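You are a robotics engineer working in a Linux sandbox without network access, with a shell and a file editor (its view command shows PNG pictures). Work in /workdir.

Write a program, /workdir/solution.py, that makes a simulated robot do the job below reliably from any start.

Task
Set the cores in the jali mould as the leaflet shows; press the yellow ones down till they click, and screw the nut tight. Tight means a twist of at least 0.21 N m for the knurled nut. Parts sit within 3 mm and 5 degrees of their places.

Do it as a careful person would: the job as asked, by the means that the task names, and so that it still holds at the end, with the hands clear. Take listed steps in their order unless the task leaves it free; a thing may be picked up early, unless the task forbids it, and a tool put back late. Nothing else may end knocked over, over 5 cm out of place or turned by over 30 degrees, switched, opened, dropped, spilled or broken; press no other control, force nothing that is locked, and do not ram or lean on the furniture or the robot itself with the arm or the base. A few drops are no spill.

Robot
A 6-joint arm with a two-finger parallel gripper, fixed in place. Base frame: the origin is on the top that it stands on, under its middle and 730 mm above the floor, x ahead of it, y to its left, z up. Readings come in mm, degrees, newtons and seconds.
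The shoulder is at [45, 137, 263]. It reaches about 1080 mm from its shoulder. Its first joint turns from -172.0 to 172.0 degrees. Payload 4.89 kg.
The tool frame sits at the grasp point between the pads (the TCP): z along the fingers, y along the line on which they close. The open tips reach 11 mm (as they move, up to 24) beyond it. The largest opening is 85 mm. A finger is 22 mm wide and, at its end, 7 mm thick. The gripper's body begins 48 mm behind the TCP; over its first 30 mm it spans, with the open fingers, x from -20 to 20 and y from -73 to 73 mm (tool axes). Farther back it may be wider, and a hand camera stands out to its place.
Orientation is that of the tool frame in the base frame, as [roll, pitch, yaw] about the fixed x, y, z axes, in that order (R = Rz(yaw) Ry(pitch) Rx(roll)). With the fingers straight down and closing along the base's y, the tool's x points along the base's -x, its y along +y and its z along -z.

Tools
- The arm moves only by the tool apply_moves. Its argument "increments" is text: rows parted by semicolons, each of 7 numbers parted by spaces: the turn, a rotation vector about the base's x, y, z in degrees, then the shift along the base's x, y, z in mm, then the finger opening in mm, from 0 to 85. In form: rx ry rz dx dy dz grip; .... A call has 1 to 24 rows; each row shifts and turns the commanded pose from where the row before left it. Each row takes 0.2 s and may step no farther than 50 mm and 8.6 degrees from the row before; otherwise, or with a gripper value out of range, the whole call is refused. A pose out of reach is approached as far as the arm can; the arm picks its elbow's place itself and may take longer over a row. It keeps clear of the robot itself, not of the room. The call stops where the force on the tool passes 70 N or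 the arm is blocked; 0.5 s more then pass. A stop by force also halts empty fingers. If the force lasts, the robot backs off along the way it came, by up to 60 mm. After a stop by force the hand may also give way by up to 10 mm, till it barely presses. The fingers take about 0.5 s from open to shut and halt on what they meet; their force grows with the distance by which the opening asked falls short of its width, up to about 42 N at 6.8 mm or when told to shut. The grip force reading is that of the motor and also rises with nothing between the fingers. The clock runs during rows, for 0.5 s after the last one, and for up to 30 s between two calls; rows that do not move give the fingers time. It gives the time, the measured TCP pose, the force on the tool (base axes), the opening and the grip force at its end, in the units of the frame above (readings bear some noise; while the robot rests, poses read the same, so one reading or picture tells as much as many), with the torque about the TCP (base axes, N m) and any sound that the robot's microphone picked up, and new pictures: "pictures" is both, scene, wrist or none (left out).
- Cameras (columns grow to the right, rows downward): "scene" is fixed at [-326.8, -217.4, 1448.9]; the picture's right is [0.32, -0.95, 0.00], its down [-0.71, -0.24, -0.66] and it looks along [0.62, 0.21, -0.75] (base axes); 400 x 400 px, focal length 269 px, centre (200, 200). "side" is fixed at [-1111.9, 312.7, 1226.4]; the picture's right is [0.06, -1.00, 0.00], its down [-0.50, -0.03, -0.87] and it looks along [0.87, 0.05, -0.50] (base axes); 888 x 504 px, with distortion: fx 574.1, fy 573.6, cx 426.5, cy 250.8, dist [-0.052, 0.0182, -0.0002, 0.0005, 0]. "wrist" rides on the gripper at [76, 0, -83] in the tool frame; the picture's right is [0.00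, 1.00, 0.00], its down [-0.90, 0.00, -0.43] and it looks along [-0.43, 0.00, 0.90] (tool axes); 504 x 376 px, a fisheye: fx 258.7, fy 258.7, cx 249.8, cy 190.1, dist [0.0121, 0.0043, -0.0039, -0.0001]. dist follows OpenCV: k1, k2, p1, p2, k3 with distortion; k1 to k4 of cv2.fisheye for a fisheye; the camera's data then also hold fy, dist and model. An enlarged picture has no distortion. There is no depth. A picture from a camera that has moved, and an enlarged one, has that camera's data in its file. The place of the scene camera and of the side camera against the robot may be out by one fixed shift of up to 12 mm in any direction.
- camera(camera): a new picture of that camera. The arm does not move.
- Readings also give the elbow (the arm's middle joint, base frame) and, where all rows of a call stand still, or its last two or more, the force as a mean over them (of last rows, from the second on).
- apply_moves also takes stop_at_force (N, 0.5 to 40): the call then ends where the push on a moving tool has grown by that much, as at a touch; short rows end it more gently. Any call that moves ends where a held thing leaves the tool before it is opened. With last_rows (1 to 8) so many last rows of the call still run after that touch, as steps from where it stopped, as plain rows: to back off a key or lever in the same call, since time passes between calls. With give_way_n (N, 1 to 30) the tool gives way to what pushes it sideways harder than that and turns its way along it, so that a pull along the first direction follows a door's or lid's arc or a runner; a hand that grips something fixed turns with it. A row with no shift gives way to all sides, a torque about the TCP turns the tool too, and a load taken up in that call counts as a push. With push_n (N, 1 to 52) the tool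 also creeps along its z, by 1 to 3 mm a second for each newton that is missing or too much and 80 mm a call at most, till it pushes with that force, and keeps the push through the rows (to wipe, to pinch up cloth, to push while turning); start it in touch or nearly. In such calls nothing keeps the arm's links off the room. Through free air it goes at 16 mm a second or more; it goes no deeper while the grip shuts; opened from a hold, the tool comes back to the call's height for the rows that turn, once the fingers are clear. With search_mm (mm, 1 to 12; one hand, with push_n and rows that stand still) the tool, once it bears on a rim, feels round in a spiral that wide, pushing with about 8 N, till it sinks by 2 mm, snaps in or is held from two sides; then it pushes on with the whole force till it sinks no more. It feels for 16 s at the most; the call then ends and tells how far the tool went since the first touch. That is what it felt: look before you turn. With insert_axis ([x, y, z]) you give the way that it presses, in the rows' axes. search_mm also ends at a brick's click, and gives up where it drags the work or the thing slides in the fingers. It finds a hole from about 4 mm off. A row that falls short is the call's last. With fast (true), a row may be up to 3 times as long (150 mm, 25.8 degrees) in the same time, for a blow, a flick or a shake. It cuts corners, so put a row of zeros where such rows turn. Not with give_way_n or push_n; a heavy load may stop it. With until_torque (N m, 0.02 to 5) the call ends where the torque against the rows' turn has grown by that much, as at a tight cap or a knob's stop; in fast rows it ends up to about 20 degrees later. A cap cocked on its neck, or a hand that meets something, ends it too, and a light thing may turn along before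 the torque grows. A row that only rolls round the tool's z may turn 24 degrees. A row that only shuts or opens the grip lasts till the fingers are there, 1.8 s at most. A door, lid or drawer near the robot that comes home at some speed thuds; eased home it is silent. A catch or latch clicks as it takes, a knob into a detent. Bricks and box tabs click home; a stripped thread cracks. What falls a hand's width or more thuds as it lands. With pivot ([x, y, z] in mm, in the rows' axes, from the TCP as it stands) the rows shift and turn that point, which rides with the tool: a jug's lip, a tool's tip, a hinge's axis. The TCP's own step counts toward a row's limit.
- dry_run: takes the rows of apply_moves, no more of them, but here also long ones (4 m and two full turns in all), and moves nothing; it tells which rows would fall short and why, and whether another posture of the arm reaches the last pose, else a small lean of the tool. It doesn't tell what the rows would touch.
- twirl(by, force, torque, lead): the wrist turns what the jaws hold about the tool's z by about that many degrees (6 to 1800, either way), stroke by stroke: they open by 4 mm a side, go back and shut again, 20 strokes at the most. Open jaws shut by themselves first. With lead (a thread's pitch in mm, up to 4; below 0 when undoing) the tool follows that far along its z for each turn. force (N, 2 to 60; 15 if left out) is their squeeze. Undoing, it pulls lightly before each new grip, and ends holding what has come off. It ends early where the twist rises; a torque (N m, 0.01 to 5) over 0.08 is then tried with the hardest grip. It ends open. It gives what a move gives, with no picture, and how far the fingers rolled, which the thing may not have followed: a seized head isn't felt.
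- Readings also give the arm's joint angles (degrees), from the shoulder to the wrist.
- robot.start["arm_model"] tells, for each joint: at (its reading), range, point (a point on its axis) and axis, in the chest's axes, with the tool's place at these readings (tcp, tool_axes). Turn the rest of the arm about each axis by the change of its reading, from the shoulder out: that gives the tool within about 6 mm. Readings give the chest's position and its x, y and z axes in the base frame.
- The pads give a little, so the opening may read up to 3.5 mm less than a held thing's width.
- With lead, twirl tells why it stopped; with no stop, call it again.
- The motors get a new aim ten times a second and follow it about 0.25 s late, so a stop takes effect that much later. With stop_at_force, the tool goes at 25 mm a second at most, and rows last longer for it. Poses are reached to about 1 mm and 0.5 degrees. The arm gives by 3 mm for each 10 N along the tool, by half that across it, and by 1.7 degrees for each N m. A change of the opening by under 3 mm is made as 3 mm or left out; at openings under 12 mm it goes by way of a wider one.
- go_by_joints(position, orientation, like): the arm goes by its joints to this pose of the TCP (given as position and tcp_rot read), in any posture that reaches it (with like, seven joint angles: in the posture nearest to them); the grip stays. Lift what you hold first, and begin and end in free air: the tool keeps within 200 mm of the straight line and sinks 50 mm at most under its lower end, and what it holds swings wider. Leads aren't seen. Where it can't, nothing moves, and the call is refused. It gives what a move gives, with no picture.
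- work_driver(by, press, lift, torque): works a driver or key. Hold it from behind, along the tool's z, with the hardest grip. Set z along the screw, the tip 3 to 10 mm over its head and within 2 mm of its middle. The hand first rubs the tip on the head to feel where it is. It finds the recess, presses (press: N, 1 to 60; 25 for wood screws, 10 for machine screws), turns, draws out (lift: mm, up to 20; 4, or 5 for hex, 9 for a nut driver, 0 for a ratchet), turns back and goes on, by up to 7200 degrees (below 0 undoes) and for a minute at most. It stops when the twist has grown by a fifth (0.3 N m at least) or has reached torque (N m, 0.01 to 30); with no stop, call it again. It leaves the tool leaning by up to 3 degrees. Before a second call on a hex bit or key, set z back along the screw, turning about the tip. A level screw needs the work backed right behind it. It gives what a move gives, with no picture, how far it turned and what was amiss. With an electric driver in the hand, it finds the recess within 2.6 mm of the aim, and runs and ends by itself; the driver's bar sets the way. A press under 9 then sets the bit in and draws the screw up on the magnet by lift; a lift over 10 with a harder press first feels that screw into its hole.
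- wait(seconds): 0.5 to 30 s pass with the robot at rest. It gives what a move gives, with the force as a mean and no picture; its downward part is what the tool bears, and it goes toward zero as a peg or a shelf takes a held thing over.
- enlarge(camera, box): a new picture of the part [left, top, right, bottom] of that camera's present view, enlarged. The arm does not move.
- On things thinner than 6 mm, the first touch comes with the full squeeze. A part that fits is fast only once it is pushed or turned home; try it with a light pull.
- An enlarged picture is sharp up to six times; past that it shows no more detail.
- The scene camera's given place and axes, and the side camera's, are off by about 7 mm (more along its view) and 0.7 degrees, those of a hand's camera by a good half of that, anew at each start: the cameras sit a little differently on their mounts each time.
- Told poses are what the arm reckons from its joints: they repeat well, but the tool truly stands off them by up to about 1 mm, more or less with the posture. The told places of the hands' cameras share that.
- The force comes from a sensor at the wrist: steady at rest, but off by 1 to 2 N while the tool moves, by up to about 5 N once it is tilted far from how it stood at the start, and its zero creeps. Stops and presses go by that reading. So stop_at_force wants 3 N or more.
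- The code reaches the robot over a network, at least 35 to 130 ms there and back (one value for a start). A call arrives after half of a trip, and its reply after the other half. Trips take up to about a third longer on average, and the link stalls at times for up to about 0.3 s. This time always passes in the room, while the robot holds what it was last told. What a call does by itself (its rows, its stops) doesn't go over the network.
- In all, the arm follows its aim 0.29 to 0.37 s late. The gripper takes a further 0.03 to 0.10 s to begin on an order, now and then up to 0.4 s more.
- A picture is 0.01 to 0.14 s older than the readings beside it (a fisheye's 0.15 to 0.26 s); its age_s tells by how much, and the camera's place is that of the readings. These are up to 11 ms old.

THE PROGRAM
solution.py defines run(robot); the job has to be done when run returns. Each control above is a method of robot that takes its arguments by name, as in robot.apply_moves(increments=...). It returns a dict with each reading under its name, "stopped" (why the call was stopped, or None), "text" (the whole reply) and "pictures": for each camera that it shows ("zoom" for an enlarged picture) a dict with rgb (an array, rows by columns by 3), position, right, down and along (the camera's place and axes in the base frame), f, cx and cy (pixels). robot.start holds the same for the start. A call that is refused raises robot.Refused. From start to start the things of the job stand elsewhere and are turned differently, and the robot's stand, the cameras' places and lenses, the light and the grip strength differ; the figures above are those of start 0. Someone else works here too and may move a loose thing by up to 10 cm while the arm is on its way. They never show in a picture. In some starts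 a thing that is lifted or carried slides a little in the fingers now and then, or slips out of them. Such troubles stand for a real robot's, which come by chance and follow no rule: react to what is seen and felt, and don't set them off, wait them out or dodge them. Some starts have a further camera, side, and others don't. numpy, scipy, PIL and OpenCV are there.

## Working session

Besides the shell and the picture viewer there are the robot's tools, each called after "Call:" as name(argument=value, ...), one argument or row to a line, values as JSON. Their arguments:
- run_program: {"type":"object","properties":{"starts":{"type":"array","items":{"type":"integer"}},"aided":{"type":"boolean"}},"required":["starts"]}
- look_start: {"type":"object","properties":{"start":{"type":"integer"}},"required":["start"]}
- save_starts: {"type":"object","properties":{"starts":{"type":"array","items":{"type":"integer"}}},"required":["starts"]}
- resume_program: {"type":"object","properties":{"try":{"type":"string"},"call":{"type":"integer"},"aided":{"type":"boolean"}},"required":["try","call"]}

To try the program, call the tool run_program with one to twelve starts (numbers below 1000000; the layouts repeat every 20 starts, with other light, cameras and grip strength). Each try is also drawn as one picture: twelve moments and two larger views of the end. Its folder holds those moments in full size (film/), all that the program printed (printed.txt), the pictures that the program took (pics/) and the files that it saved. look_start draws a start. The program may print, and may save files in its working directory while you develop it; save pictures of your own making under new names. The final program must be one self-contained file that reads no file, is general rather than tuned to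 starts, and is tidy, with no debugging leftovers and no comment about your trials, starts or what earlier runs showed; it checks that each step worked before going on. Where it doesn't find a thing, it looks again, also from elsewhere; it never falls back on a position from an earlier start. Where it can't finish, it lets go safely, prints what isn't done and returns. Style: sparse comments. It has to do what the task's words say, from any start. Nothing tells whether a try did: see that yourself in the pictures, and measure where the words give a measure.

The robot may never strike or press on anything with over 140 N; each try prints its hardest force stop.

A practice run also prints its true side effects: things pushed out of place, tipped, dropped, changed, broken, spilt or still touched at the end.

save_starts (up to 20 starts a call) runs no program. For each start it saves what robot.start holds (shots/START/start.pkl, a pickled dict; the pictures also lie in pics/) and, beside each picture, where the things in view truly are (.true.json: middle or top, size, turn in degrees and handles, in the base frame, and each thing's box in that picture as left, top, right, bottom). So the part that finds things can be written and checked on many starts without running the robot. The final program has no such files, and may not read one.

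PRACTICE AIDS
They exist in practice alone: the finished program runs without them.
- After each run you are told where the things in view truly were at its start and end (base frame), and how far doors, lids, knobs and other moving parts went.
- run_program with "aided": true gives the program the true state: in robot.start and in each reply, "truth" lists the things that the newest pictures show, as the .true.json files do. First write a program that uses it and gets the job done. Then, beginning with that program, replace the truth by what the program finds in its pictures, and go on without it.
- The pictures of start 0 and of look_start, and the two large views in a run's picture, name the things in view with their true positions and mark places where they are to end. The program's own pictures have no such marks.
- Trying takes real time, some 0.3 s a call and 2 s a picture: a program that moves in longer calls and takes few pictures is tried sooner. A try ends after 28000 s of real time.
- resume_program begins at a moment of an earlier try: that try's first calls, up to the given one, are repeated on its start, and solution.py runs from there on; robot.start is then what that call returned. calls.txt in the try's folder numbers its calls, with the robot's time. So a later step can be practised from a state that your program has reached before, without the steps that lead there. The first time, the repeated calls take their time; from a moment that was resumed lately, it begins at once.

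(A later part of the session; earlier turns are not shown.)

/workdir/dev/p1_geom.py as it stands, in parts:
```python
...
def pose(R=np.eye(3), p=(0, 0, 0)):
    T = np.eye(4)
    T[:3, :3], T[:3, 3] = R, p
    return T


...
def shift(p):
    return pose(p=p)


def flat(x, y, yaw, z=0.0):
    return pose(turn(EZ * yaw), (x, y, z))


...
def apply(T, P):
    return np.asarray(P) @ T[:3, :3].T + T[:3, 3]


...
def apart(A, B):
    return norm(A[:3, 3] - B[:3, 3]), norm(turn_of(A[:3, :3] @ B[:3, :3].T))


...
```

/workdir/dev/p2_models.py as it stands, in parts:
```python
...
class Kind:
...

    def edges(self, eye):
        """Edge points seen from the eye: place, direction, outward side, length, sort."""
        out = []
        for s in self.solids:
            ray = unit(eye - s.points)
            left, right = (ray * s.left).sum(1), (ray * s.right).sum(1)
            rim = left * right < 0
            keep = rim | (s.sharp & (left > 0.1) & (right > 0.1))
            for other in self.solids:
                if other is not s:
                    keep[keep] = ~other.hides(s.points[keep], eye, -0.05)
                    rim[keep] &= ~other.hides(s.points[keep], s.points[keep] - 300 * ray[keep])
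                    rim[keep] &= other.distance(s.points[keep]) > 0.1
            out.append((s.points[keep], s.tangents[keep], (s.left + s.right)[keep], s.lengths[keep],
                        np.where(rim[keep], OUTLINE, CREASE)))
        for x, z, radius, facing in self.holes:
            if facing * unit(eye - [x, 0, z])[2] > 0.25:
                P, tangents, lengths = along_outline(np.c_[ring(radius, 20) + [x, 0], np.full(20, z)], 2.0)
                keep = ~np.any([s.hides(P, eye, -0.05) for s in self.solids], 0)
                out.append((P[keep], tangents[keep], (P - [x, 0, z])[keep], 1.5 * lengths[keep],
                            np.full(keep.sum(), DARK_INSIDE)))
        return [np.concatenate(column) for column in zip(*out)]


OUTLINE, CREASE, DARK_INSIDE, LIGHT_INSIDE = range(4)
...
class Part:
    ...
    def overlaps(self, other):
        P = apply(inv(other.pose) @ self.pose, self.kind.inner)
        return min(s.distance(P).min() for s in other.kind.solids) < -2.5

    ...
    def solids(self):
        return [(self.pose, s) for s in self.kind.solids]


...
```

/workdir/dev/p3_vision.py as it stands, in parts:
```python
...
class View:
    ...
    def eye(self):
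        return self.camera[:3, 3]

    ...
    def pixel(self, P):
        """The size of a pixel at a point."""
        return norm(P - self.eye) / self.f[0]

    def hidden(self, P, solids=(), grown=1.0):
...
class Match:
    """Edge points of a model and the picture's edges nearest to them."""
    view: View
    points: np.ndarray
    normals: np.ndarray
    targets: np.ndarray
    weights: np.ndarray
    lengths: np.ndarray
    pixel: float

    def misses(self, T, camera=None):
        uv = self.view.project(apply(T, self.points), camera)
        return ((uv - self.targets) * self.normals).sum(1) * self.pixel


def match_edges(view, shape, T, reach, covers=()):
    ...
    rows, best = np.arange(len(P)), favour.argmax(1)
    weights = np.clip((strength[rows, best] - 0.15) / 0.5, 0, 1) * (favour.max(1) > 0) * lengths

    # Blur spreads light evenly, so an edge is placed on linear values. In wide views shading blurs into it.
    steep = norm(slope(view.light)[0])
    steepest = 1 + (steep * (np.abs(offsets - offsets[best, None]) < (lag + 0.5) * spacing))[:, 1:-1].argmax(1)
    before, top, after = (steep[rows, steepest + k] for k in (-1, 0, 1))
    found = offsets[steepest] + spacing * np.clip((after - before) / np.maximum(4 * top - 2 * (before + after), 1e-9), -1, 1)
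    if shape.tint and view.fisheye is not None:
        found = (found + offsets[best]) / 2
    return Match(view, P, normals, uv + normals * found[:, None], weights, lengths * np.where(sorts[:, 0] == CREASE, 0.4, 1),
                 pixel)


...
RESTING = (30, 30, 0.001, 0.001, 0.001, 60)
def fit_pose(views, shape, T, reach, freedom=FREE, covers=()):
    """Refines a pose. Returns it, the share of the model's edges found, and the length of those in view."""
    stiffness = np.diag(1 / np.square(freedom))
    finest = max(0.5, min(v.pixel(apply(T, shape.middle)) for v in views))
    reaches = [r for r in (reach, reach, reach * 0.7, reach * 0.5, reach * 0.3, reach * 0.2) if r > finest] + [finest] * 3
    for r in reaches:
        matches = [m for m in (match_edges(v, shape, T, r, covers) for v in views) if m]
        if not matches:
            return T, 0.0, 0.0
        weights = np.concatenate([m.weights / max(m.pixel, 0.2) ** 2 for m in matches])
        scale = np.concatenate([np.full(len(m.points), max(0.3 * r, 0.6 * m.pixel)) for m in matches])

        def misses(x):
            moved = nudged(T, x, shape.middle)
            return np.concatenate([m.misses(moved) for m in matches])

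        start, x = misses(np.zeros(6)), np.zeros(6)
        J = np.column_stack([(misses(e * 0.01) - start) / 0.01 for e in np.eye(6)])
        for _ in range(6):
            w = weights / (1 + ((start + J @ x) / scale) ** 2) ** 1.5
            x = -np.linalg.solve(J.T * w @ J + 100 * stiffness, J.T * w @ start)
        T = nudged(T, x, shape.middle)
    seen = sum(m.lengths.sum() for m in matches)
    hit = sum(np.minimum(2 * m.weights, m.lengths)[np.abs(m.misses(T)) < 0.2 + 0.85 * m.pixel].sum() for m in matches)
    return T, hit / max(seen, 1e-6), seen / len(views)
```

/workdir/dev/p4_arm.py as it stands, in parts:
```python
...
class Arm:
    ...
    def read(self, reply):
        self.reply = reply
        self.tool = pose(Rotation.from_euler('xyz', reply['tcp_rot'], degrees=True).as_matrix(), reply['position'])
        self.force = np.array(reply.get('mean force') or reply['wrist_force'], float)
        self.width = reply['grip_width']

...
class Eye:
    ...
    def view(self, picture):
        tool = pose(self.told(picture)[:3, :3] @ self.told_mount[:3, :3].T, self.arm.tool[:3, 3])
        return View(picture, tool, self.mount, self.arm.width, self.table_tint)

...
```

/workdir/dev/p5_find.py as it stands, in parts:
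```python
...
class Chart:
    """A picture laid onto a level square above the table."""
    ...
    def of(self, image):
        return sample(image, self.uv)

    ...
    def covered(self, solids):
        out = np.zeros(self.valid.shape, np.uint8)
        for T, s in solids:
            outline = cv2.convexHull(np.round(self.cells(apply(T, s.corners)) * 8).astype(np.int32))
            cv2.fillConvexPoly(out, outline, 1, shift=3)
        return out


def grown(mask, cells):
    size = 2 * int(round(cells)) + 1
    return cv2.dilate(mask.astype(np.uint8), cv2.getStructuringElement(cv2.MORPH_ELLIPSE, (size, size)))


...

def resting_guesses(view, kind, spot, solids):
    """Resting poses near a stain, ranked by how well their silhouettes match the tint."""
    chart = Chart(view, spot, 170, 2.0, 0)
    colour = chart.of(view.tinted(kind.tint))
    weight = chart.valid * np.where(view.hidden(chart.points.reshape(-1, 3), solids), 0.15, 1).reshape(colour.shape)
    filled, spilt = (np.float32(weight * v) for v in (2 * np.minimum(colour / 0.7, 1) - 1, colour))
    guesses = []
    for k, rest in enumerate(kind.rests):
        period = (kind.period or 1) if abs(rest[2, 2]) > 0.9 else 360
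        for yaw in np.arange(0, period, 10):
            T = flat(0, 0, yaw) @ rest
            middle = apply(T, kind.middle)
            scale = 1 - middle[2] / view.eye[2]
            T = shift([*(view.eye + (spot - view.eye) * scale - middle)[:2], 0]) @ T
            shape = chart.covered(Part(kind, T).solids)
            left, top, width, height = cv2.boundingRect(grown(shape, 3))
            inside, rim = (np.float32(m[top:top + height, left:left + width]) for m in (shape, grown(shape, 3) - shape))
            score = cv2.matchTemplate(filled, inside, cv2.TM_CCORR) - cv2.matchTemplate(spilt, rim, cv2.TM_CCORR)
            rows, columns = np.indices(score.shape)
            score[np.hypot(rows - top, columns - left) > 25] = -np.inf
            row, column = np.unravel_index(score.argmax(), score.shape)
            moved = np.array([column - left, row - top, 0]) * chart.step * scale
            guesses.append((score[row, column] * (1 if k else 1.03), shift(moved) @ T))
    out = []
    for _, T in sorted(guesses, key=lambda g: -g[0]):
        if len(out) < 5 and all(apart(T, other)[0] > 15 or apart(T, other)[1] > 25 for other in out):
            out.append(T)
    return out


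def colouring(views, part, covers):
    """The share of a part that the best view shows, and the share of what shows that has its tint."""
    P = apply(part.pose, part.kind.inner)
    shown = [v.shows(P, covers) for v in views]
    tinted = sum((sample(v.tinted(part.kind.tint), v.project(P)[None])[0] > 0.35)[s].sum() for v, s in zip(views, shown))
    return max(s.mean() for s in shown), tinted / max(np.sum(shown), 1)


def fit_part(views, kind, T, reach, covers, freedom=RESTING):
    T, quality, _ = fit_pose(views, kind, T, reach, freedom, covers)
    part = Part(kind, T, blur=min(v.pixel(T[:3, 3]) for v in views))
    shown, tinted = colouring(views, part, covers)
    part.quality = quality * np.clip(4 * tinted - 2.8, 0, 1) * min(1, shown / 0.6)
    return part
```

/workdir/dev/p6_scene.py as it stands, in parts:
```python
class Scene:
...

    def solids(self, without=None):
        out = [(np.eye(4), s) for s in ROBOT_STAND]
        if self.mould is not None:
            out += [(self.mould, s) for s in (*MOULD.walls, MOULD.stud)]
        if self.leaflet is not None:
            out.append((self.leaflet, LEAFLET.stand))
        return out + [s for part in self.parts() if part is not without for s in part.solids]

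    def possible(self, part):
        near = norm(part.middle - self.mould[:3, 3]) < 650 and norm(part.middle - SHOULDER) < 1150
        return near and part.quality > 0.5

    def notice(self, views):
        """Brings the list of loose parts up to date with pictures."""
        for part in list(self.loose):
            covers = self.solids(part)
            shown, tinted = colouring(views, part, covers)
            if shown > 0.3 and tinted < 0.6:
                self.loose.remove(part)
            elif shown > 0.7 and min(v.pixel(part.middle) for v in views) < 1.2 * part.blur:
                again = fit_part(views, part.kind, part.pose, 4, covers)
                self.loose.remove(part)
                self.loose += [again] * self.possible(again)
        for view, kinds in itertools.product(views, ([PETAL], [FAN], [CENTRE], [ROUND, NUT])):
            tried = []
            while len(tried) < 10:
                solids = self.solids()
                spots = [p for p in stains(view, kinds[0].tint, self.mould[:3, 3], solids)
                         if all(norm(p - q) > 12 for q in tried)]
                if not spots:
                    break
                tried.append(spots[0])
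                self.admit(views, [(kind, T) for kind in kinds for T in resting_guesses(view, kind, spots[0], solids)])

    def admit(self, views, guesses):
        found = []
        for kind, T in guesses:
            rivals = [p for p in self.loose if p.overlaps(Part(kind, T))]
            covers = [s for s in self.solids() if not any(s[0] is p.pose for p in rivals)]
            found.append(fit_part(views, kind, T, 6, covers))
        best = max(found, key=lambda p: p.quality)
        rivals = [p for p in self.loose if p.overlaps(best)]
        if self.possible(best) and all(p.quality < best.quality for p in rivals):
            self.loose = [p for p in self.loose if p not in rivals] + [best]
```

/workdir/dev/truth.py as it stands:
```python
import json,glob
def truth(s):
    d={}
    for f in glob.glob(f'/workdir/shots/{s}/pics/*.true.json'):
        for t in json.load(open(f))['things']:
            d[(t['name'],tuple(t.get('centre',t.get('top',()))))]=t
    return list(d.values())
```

```bash
cd /workdir/dev && python - <<'E'
s=open('p3_vision.py').read()
s=s.replace('''    if shape.tint and view.fisheye is not None:
        found = (found + offsets[best]) / 2
''','''    doubt = (offsets[best] - found) / 2 * bool(shape.tint and view.fisheye is not None)
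''')
s=s.replace('''    return Match(view, P, normals, uv + normals * found[:, None], weights, lengths * np.where(sorts[:, 0] == CREASE, 0.4, 1),
                 pixel)''','''    return Match(view, P, normals, uv + normals * (found + doubt)[:, None], weights,
                 lengths * np.where(sorts[:, 0] == CREASE, 0.4, 1), pixel, 0.25 + pixel * (0.65 + np.abs(doubt)))''')
s=s.replace("    pixel: float\n","    pixel: float\n    tolerances: np.ndarray\n")
s=s.replace("< 0.2 + 0.85 * m.pixel].sum()","< m.tolerances].sum()")
open('p3_vision.py','w').write(s)
s=open('p5_find.py').read()
old=s[s.index("def resting_guesses"):s.index("def colouring")]
new='''def resting_guesses(view, kinds, spot, solids):
    """Parts resting near a stain, ranked by how well their silhouettes match the tint."""
    chart = Chart(view, spot, 170, 2.0, 0)
    colour = chart.of(view.tinted(kinds[0].tint))
    weight = chart.valid * np.where(view.hidden(chart.points.reshape(-1, 3), solids), 0.15, 1).reshape(colour.shape)
    filled, spilt = (np.float32(weight * v) for v in (2 * np.minimum(colour / 0.7, 1) - 1, colour))
    guesses = []
    for kind in kinds:
        for T in kind.resting_poses():
            middle = apply(T, kind.middle)
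            scale = 1 - middle[2] / view.eye[2]
            T = shift([*(view.eye + (spot - view.eye) * scale - middle)[:2], 0]) @ T
            shape = chart.covered(Part(kind, T).solids)
            left, top, width, height = cv2.boundingRect(grown(shape, 3))
            inside, rim = (np.float32(m[top:top + height, left:left + width]) for m in (shape, grown(shape, 3) - shape))
            score = cv2.matchTemplate(filled, inside, cv2.TM_CCORR) - cv2.matchTemplate(spilt, rim, cv2.TM_CCORR)
            rows, columns = np.indices(score.shape)
            score[np.hypot(rows - top, columns - left) > 25] = -np.inf
            row, column = np.unravel_index(score.argmax(), score.shape)
            moved = np.array([column - left, row - top, 0]) * chart.step * scale
            guesses.append((score[row, column] * (1.03 if T[2, 2] > 0.9 else 1), Part(kind, shift(moved) @ T)))
    guesses.sort(key=lambda g: -g[0])
    out = []
    for score, part in guesses:
        distinct = all(np.any(np.greater(apart(part.pose, other.pose), (15, 25))) for other in out)
        if len(out) < 5 and distinct and score > 0.75 * guesses[0][0]:
            out.append(part)
    return out


'''
s=s.replace(old,new)
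old=s[s.index("def fit_part"):]
new='''def fit_part(views, part, reach, covers, freedom=RESTING):
    T, quality, _ = fit_pose(views, part.kind, part.pose, reach, freedom, covers)
    part = Part(part.kind, T, blur=min(v.pixel(T[:3, 3]) for v in views))
    shown, tinted = colouring(views, part, covers)
    part.quality = quality * np.clip(4 * tinted - 2.6, 0, 1) * min(1, shown / 0.6)
    return part
'''
s=s.replace(old,new)
open('p5_find.py','w').write(s)
s=open('p2_models.py').read()
s=s.replace('''    def edges(self, eye):
        """Edge points''','''    def resting_poses(self):
        return [flat(0, 0, yaw) @ rest for rest in self.rests
                for yaw in np.arange(0, (self.period or 1) if abs(rest[2, 2]) > 0.9 else 360, 10)]

    def edges(self, eye):
        """Edge points''')
open('p2_models.py','w').write(s)
s=open('p6_scene.py').read()
s=s.replace("fit_part(views, part.kind, part.pose, 4, covers)","fit_part(views, part, 4, covers)")
s=s.replace("self.admit(views, [(kind, T) for kind in kinds for T in resting_guesses(view, kind, spots[0], solids)])","self.admit(views, resting_guesses(view, kinds, spots[0], solids))")
old=s[s.index("    def admit"):]
new='''    def admit(self, views, guesses):
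        found = []
        for guess in guesses:
            rivals = [p for p in self.loose if p.overlaps(guess)]
            found.append(fit_part(views, guess, 6, self.solids(*rivals)))
        for best in sorted(found, key=lambda p: -p.quality - 0.1 * (p.pose[2, 2] > 0.9) * p.blur)[:1]:
            rivals = [p for p in self.loose if p.overlaps(best)]
            if self.possible(best) and all(p.quality < best.quality for p in rivals):
                self.loose = [p for p in self.loose if p not in rivals] + [best]
'''
s=s.replace(old,new).replace("def solids(self, without=None)","def solids(self, *without)").replace("if part is not without","if part not in without")
s=s.replace("0.1 * (p.pose[2, 2] > 0.9) * p.blur","0.07 * (p.pose[2, 2] > 0.9) * p.blur")
open('p6_scene.py','w').write(s)
E
export OMP_NUM_THREADS=1 OPENBLAS_NUM_THREADS=1; (python t15.py 0 1 2 3 4 5 6 7 8 9 > /tmp/a.txt &  python t15.py 10 11 12 13 14 15 16 17 18 19 > /tmp/b.txt; wait); cat /tmp/a.txt /tmp/b.txt
```

```text
0 9.4 [1, 1, 4, 4, 4] [0.86 0.87 0.87 0.9  0.91 0.93 0.93 0.94 0.95 0.96 0.97 0.97 0.98 0.99]
1 11.3 [1, 1, 4, 4, 4] [0.75 0.88 0.91 0.91 0.93 0.95 0.95 0.95 0.96 0.96 0.96 0.97 0.97 0.99]
2 8.6 [1, 1, 4, 4, 4] [0.77 0.8  0.81 0.83 0.84 0.85 0.91 0.94 0.95 0.96 0.97 0.97 0.99 1.  ]
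3 9.2 [1, 1, 4, 4, 4] [0.76 0.8  0.83 0.9  0.9  0.9  0.9  0.91 0.92 0.93 0.93 0.95 0.96 0.98]
4 9.7 [1, 1, 4, 4, 4] [0.73 0.75 0.83 0.89 0.92 0.92 0.93 0.93 0.94 0.94 0.99 0.99 0.99 0.99]
5 10.1 [1, 1, 4, 4, 4] [0.76 0.84 0.84 0.85 0.9  0.92 0.93 0.95 0.96 0.96 0.97 0.97 0.99 1.  ]
6 10.6 [1, 1, 4, 4, 4] [0.85 0.87 0.87 0.9  0.91 0.92 0.92 0.93 0.93 0.94 0.97 0.97 0.97 0.98]
   off yellow core [819.0, -119.0, 12.0] 6.7
7 11.1 [1, 1, 4, 4, 4] [0.81 0.81 0.88 0.88 0.9  0.92 0.93 0.94 0.95 0.95 0.97 0.97 0.98 0.99]
8 10.3 [1, 1, 4, 4, 4] [0.84 0.86 0.87 0.88 0.91 0.93 0.93 0.94 0.95 0.95 0.96 0.98 0.98 0.99]
9 11.0 [1, 1, 4, 4, 4] [0.63 0.68 0.8  0.81 0.82 0.86 0.9  0.9  0.94 0.94 0.95 0.96 0.97 1.  ]
   odd knurled nut [454.91 126.5   15.  ] 0.625267988469641
   off knurled nut [451.0, 135.0, 8.0] 11.7
10 8.3 [1, 1, 4, 4, 4] [0.75 0.82 0.83 0.89 0.9  0.92 0.92 0.93 0.94 0.94 0.95 0.98 0.98 1.  ]
11 9.5 [1, 1, 3, 4, 4] [0.73 0.85 0.89 0.9  0.91 0.92 0.92 0.94 0.94 0.95 0.96 0.97 0.98]
   off yellow core [300.0, -920.0, 12.0] 145.6
12 11.6 [1, 1, 4, 4, 4] [0.72 0.76 0.84 0.89 0.89 0.9  0.93 0.93 0.94 0.95 0.95 0.95 0.96 0.98]
13 9.8 [1, 1, 4, 4, 4] [0.89 0.89 0.91 0.91 0.92 0.93 0.95 0.96 0.96 0.97 0.97 0.98 0.98 0.98]
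14 10.3 [1, 1, 4, 4, 4] [0.79 0.85 0.89 0.91 0.93 0.95 0.95 0.95 0.96 0.96 0.97 0.97 0.97 0.99]
15 9.5 [1, 1, 4, 4, 4] [0.76 0.87 0.87 0.88 0.92 0.93 0.94 0.95 0.96 0.97 0.97 0.97 0.97 0.98]
16 11.7 [1, 1, 4, 4, 4] [0.82 0.87 0.87 0.87 0.92 0.93 0.95 0.95 0.96 0.96 0.96 0.98 0.98 0.99]
17 11.7 [1, 1, 4, 4, 4] [0.75 0.8  0.82 0.85 0.86 0.87 0.88 0.89 0.9  0.92 0.93 0.94 0.97 0.98]
18 10.7 [1, 1, 3, 4, 4] [0.8  0.8  0.81 0.84 0.87 0.91 0.94 0.94 0.96 0.97 0.97 0.97 0.98]
19 8.5 [1, 1, 4, 4, 4] [0.81 0.83 0.84 0.84 0.86 0.89 0.92 0.93 0.94 0.96 0.96 0.97 0.98 0.99]
```

```bash
cd /workdir && cat dev/e5.py; cut -c1-330 runs/010_start1/printed.txt | head -40; echo; grep -E "twirl|nut" runs/008_start1/printed.txt | cut -c1-420; echo; grep -E "press|eased|yellow (touch|rest|TEXT)" runs/011_start1/printed.txt | cut -c1-400
```

```text
np.set_printoptions(precision=2, suppress=True, linewidth=170)
def run(robot):
    arm=Arm(robot); arm.opening=42
    def show(tag):
        r=arm.reply; print(tag,r['t'],arm.tool[:3,3],r['tcp_rot'],'F',arm.force,'T',r['torque'],'w',r['grip_width'],r['finger_force'],(r['stopped'] or '')[:60],[l for l in r['text'].split('\n') if 'sound' in l or 'heard' in l or 'micro' in l], set(r)-set(robot.start))
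    show('start'); P=np.array([550.24,-339.53,86.5]); yaw=heading(-arm.tool[:3,0]); print(yaw)
    arm.move([pose(downward(yaw),P)],settle=2); show('up')
    arm.set_opening(0,3); show('shut')
    for k in range(24):
        arm.move([pose(downward(yaw-0.5*(k+1) if k<8 else yaw-4-1.5*(k-7)),P)],settle=3); show('turn')
    arm.set_opening(44,3); show('open')
start 251.2 [ 550.  -339.4   86.2] [179.1, -1.6, 149.3] F [ 0.19  0.59 -0.05] T [-0.08, 0.01, 0.0] w 42.0 0.0 the twist at the wrist rose to the torque asked for [] set()
-30.699999999999978
up 252.6 [ 550.  -339.3   86.5] [-180.0, 0.2, 149.3] F [0.29 0.43 0.36] T [-0.07, 0.05, -0.01] w 42.0 0.1  [] {"joints allow a turn about the tool's z of"}
shut 254.2 [ 550.1 -339.    86.6] [179.9, 0.2, 149.3] F [0.61 1.5  0.54] T [0.19, -0.16, -0.05] w 27.6 35.7  [] {"joints allow a turn about the tool's z of"}
turn 255.9 [ 550.  -339.    86.5] [179.9, 0.1, 149.1] F [0.4  0.77 0.26] T [0.02, 0.12, 0.06] w 27.6 35.7  [] {"joints allow a turn about the tool's z of"}
turn 257.5 [ 550.  -339.    86.5] [179.9, 0.1, 148.8] F [0.2  0.35 0.29] T [-0.23, 0.26, 0.19] w 27.6 35.8  [] {"joints allow a turn about the tool's z of"}
turn 259.1 [ 550.  -339.    86.4] [179.8, 0.1, 148.5] F [0.21 0.3  0.31] T [-0.35, 0.19, 0.22] w 27.6 35.4  [] {"joints allow a turn about the tool's z of"}
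turn 260.7 [ 550.  -339.    86.3] [179.8, 0.1, 147.9] F [0.02 0.26 0.28] T [-0.01, 0.12, 0.22] w 28.0 35.4  [] {"joints allow a turn about the tool's z of"}
turn 262.4 [ 550.  -339.    86.3] [179.9, 0.1, 147.3] F [0.06 0.29 0.3 ] T [0.11, -0.07, 0.18] w 28.0 35.7  [] {"joints allow a turn about the tool's z of"}
turn 264.0 [ 550.  -339.    86.2] [179.9, 0.1, 146.8] F [0.07 0.29 0.3 ] T [0.15, -0.12, 0.22] w 28.0 35.5  [] {"joints allow a turn about the tool's z of"}
turn 265.6 [ 550.  -339.    86.2] [179.9, 0.1, 146.7] F [0.18 0.43 0.32] T [0.08, -0.22, 0.23] w 28.0 35.5  [] {"joints allow a turn about the tool's z of"}
turn 267.2 [ 549.9 -339.    86.1] [179.9, 0.1, 146.1] F [0.   0.2  0.36] T [-0.14, 0.23, 0.37] w 28.0 35.6  [] {"joints allow a turn about the tool's z of"}
turn 268.9 [ 549.9 -338.9   86.1] [179.9, 0.1, 144.7] F [-0.22  0.05  0.36] T [-0.08, -0.09, 0.52] w 28.0 35.6  [] {"joints allow a turn about the tool's z of"}
turn 271.4 [ 549.9 -338.9   86.2] [179.9, 0.1, 143.2] F [ 0.   -0.14  0.04] T [-0.01, 0.0, 0.24] w 28.0 36.1  [] {"joints allow a turn about the tool's z of"}
turn 273.1 [ 549.9 -338.9   86.2] [179.9, 0.1, 141.8] F [ 0.01 -0.23 -0.03] T [-0.14, 0.11, 0.62] w 28.4 35.5  [] {"joints allow a turn about the tool's z of"}
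turn 274.7 [ 549.9 -338.9   86.3] [179.9, 0.1, 140.4] F [-0.14 -0.15  0.02] T [-0.03, -0.15, 0.57] w 28.4 36.0  [] {"joints allow a turn about the tool's z of"}
turn 276.3 [ 549.9 -338.9   86.3] [179.9, 0.1, 138.8] F [-0.13 -0.15  0.17] T [-0.13, 0.24, 0.45] w 28.8 35.6  [] {"joints allow a turn about the tool's z of"}
turn 278.0 [ 549.9 -339.    86.4] [179.8, 0.1, 137.4] F [-0.03 -0.04  0.02] T [0.04, -0.19, 0.31] w 28.8 36.0  [] {"joints allow a turn about the tool's z of"}
turn 279.6 [ 549.9 -339.    86.4] [179.8, 0.1, 135.8] F [ 0.01  0.36 -0.03] T [-0.23, 0.23, 0.43] w 28.8 35.5  [] {"joints allow a turn about the tool's z of"}
turn 281.2 [ 549.9 -339.    86.5] [179.8, 0.1, 134.3] F [-0.04  0.38 -0.23] T [0.04, -0.18, 0.29] w 29.2 36.3  [] {"joints allow a turn about the tool's z of"}
turn 282.8 [ 549.9 -339.    86.6] [179.8, 0.2, 132.7] F [-0.07  0.1   0.02] T [-0.18, 0.22, 0.38] w 29.2 36.5  [] {"joints allow a turn about the tool's z of"}
turn 284.4 [ 549.9 -339.    86.6] [179.8, 0.1, 131.2] F [-0.25  0.33 -0.05] T [-0.09, 0.14, 0.34] w 29.2 35.6  [] {"joints allow a turn about the tool's z of"}
turn 286.1 [ 549.9 -339.    86.7] [179.7, 0.1, 129.6] F [-0.24  0.    0.24] T [0.09, -0.3, 0.22] w 29.6 35.7  [] {"joints allow a turn about the tool's z of"}
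turn 287.7 [ 549.9 -338.8   86.9] [179.7, 0.1, 128.1] F [-0.13  0.33  0.45] T [0.04, -0.26, 0.23] w 29.6 35.9  [] {"joints allow a turn about the tool's z of"}
turn 289.3 [ 549.9 -338.8   87. ] [179.7, 0.1, 126.5] F [-0.09  0.46  0.56] T [-0.24, 0.23, 0.32] w 29.6 35.5  [] {"joints allow a turn about the tool's z of"}
turn 290.9 [ 549.9 -338.7   87.1] [-180.0, -0.3, 124.9] F [-0.35  0.75  0.28] T [-0.11, 0.13, 0.28] w 29.6 36.9  [] {"joints allow a turn about the tool's z of"}
turn 292.6 [ 550.  -338.8   87.2] [180.0, -0.1, 123.4] F [0.77 2.82 0.29] T [0.02, -0.22, 0.13] w 30.0 35.6  [] {"joints allow a turn about the tool's z of"}
turn 295.1 [ 550.1 -339.    87.1] [179.9, -0.1, 121.5] F [0.21 0.36 0.09] T [0.02, -0.24, 0.09] w 30.0 36.1  [] {"joints allow a turn about the tool's z of"}
open 296.8 [ 550.1 -338.9   87.1] [179.9, -0.1, 121.5] F [ 0.27  0.61 -0.15] T [-0.09, -0.01, 0.0] w 44.0 0.0  [] {"joints allow a turn about the tool's z of"}

nut fit [ 203.   -275.46   -0.  ] [ -0.     0.   109.89] 0.9348861000085082 151.67581884354786
nut down 61.6 [ 203.5 -275.6   29.8] err [ 0.5 -0.1 -0. ] F [ 0.18 -0.01  0.76] T [-0.02, 0.02, 0.01] w 45.6 0.0 None
nut shut 63.7 [ 203.6 -275.5   29.9] err [0.6 0.  0.1] F [0.12 0.32 1.08] T [-0.09, 0.07, 0.02] w 28.8 35.7 None
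nut shut held [-1.07  0.21  1.25] [ 0.57 -1.01  0.22] 0.95 122
nut lifted 66.1 [ 203.7 -275.1  120. ] err [0.7 0.4 0.2] F [ 0.08  0.7  -0.53] T [-0.06, 0.05, 0.0] w 28.8 35.9 None
nut lifted held [ 0.38  0.1  -0.45] [-0.56  0.07 -0.65] 0.92 122
nut hover 71.9 [ 550.8 -339.1  109.9] err [0.4 0.  0.1] F [ 0.14 -0.19 -0.41] T [0.02, -0.02, 0.03] w 28.8 34.8 None
nut hover held [ 0.12  0.   -0.12] [ 0.02  0.05 -0.16] 0.93 122
nut aligned 73.8 [ 550.6 -339.2  107.6] err [ 0.1  0.  -0.1] F [ 0.04 -0.18 -0.13] T [0.04, 0.01, 0.02] w 28.8 36.1 None
nut touch 76.4 [ 550.6 -339.4   93.9] err [ 0.1 -0.2  0. ] F [0.6 0.6 0.5] T [-0.08, 0.04, -0.16] w 28.4 34.2 stopped in row 10: the force on the tool changed by as much as was asked; the commanded pose now lies on the row's line, as far along as the tool got
nut TEXT t: 76.4 | position: [550.6, -339.4, 93.9] | tcp_rot: [-179.6, -1.1, 134.1] | wrist_force: [0.6, 0.6, 0.5] | torque: [-0.08, 0.04, -0.16] | grip_width: 28.4 | finger_force: 34.2 | stopped in row 10: the force on the tool changed by as much as was asked; the commanded pose now lies on the row's line, as far along as the tool got
nut rest 77.9 [ 550.6 -339.4   93.9] err [ 0.1 -0.2  0. ] F [0.38 0.6  0.39] T [-0.07, 0.02, -0.47] w 28.4 33.8 None
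twirl 139.4 [ 550.9 -339.7   90.9] err [0. 0. 0.] F [0.24 0.19 0.36] T [-0.06, 0.04, 0.02] w 43.2 0.0 None
twirl TEXT t: 139.4 | position: [550.9, -339.7, 90.9] | tcp_rot: [-178.7, 0.8, -15.4] | wrist_force: [0.3, 0.4, 0.4] | mean force: [0.24, 0.19, 0.36] | torque: [-0.06, 0.04, 0.02] | grip_width: 43.2 | finger_force: 0.0 | fingers rolled: 871.0 | strokes: 7
twirl 203.0 [ 550.6 -339.8   87.6] err [0. 0. 0.] F [0.25 0.38 0.17] T [-0.05, 0.04, 0.01] w 42.0 0.0 None
twirl TEXT t: 203.0 | position: [550.6, -339.8, 87.6] | tcp_rot: [-178.8, 0.6, -15.2] | wrist_force: [0.3, 0.4, 0.2] | mean force: [0.25, 0.38, 0.17] | torque: [-0.05, 0.04, 0.01] | grip_width: 42.0 | finger_force: 0.0 | fingers rolled: 900.0 | strokes: 6
twirl 251.2 [ 550.  -339.3   86.1] err [0. 0. 0.] F [ 0.19  0.59 -0.05] T [-0.08, 0.01, 0.0] w 42.0 0.1 the twist at the wrist rose to the torque asked for
twirl TEXT t: 251.2 | position: [550.0, -339.3, 86.1] | tcp_rot: [179.1, -1.6, 149.3] | wrist_force: [0.1, 0.5, -0.1] | mean force: [0.19, 0.59, -0.05] | torque: [-0.08, 0.01, 0.0] | grip_width: 42.0 | finger_force: 0.1 | fingers rolled: 410.0 | strokes: 5 | stopped: the twist at the wrist rose to the torque asked for
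nut open 252.6 [ 550.  -339.3   86.1] err [0. 0. 0.] F [ 0.17  0.6  -0.05] T [-0.11, -0.03, 0.0] w 42.0 0.2 None
nut after [ 0.03 -0.24 -0.76] [-0.04  1.54  6.88] 0.9850953515854154 152.1525629672325

yellow touch 355.2 [ 604.1 -338.6   71.8] err [0.1 0.5 0. ] F [0.2 0.3 1.5] T [-0.09, -0.01, 0.01] w 14.0 35.8 stopped in row 14: the force on the tool changed by as much as was asked; the commanded pose now lies on the row's line, as far along as the tool got
yellow TEXT t: 355.2 | position: [604.1, -338.6, 71.8] | tcp_rot: [179.8, -0.1, -179.1] | wrist_force: [0.2, 0.3, 1.5] | torque: [-0.09, -0.01, 0.01] | grip_width: 14.0 | finger_force: 35.8 | stopped in row 14: the force on the tool changed by as much as was asked; the commanded pose now lies on the row's line, as far along as the tool got
yellow rest 356.7 [ 604.1 -338.6   71.8] err [0.1 0.5 0. ] F [0.13 0.35 1.18] T [0.0, -0.01, 0.01] w 14.0 35.9 None
press 358.2 [ 604.2 -338.7   71.7] err [0.2 0.4 1.1] F [-0.16  0.64  2.83] T [-0.04, -0.02, 0.0] w 14.0 35.8 None
press 359.6 [ 604.2 -338.8   71.7] err [0.2 0.3 2.3] F [-0.84  1.05  5.25] T [0.0, 0.01, 0.01] w 14.0 35.9 None
press 361.1 [ 604.2 -339.    71.6] err [0.2 0.1 3.4] F [-1.45  1.46  7.64] T [-0.06, 0.05, 0.01] w 14.0 35.6 None
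press 362.5 [ 604.2 -339.1   71.5] err [ 0.2 -0.   4.5] F [-2.34  2.19 11.88] T [0.02, 0.1, 0.01] w 14.0 35.4 None
press 363.9 [ 604.3 -339.    71.5] err [0.3 0.1 5.7] F [-3.17  1.36 14.29] T [-0.01, 0.16, 0.01] w 14.0 35.5 None
press 365.4 [ 603.7 -338.7   70.6] err [-0.3  0.4  6. ] F [-3.57  3.18 14.85] T [-0.01, 0.11, -0.01] w 14.0 35.9 None
press 367.0 [ 603.7 -338.7   70.6] err [-0.3  0.4  7.2] F [-3.9   4.07 17.  ] T [0.04, 0.15, -0.02] w 14.0 35.7 None
press 368.4 [ 603.8 -338.7   70.6] err [-0.2  0.4  8.4] F [-4.52  4.6  19.46] T [0.05, 0.13, -0.01] w 14.0 36.1 None
press 369.8 [ 603.8 -338.7   70.6] err [-0.2  0.4  9.6] F [-5.09  5.1  21.83] T [0.06, 0.16, -0.01] w 14.0 36.0 None
press 371.2 [ 603.8 -338.7   70.6] err [-0.2  0.4 10.8] F [-6.22  6.17 26.31] T [0.05, 0.18, -0.02] w 14.0 35.6 None
eased 373.6 [ 603.8 -338.6   70.6] err [0.   0.1  0.01] F [-1.02 -1.01  3.85] T [-0.1, 0.04, 0.0] w 14.0 36.1 None
```

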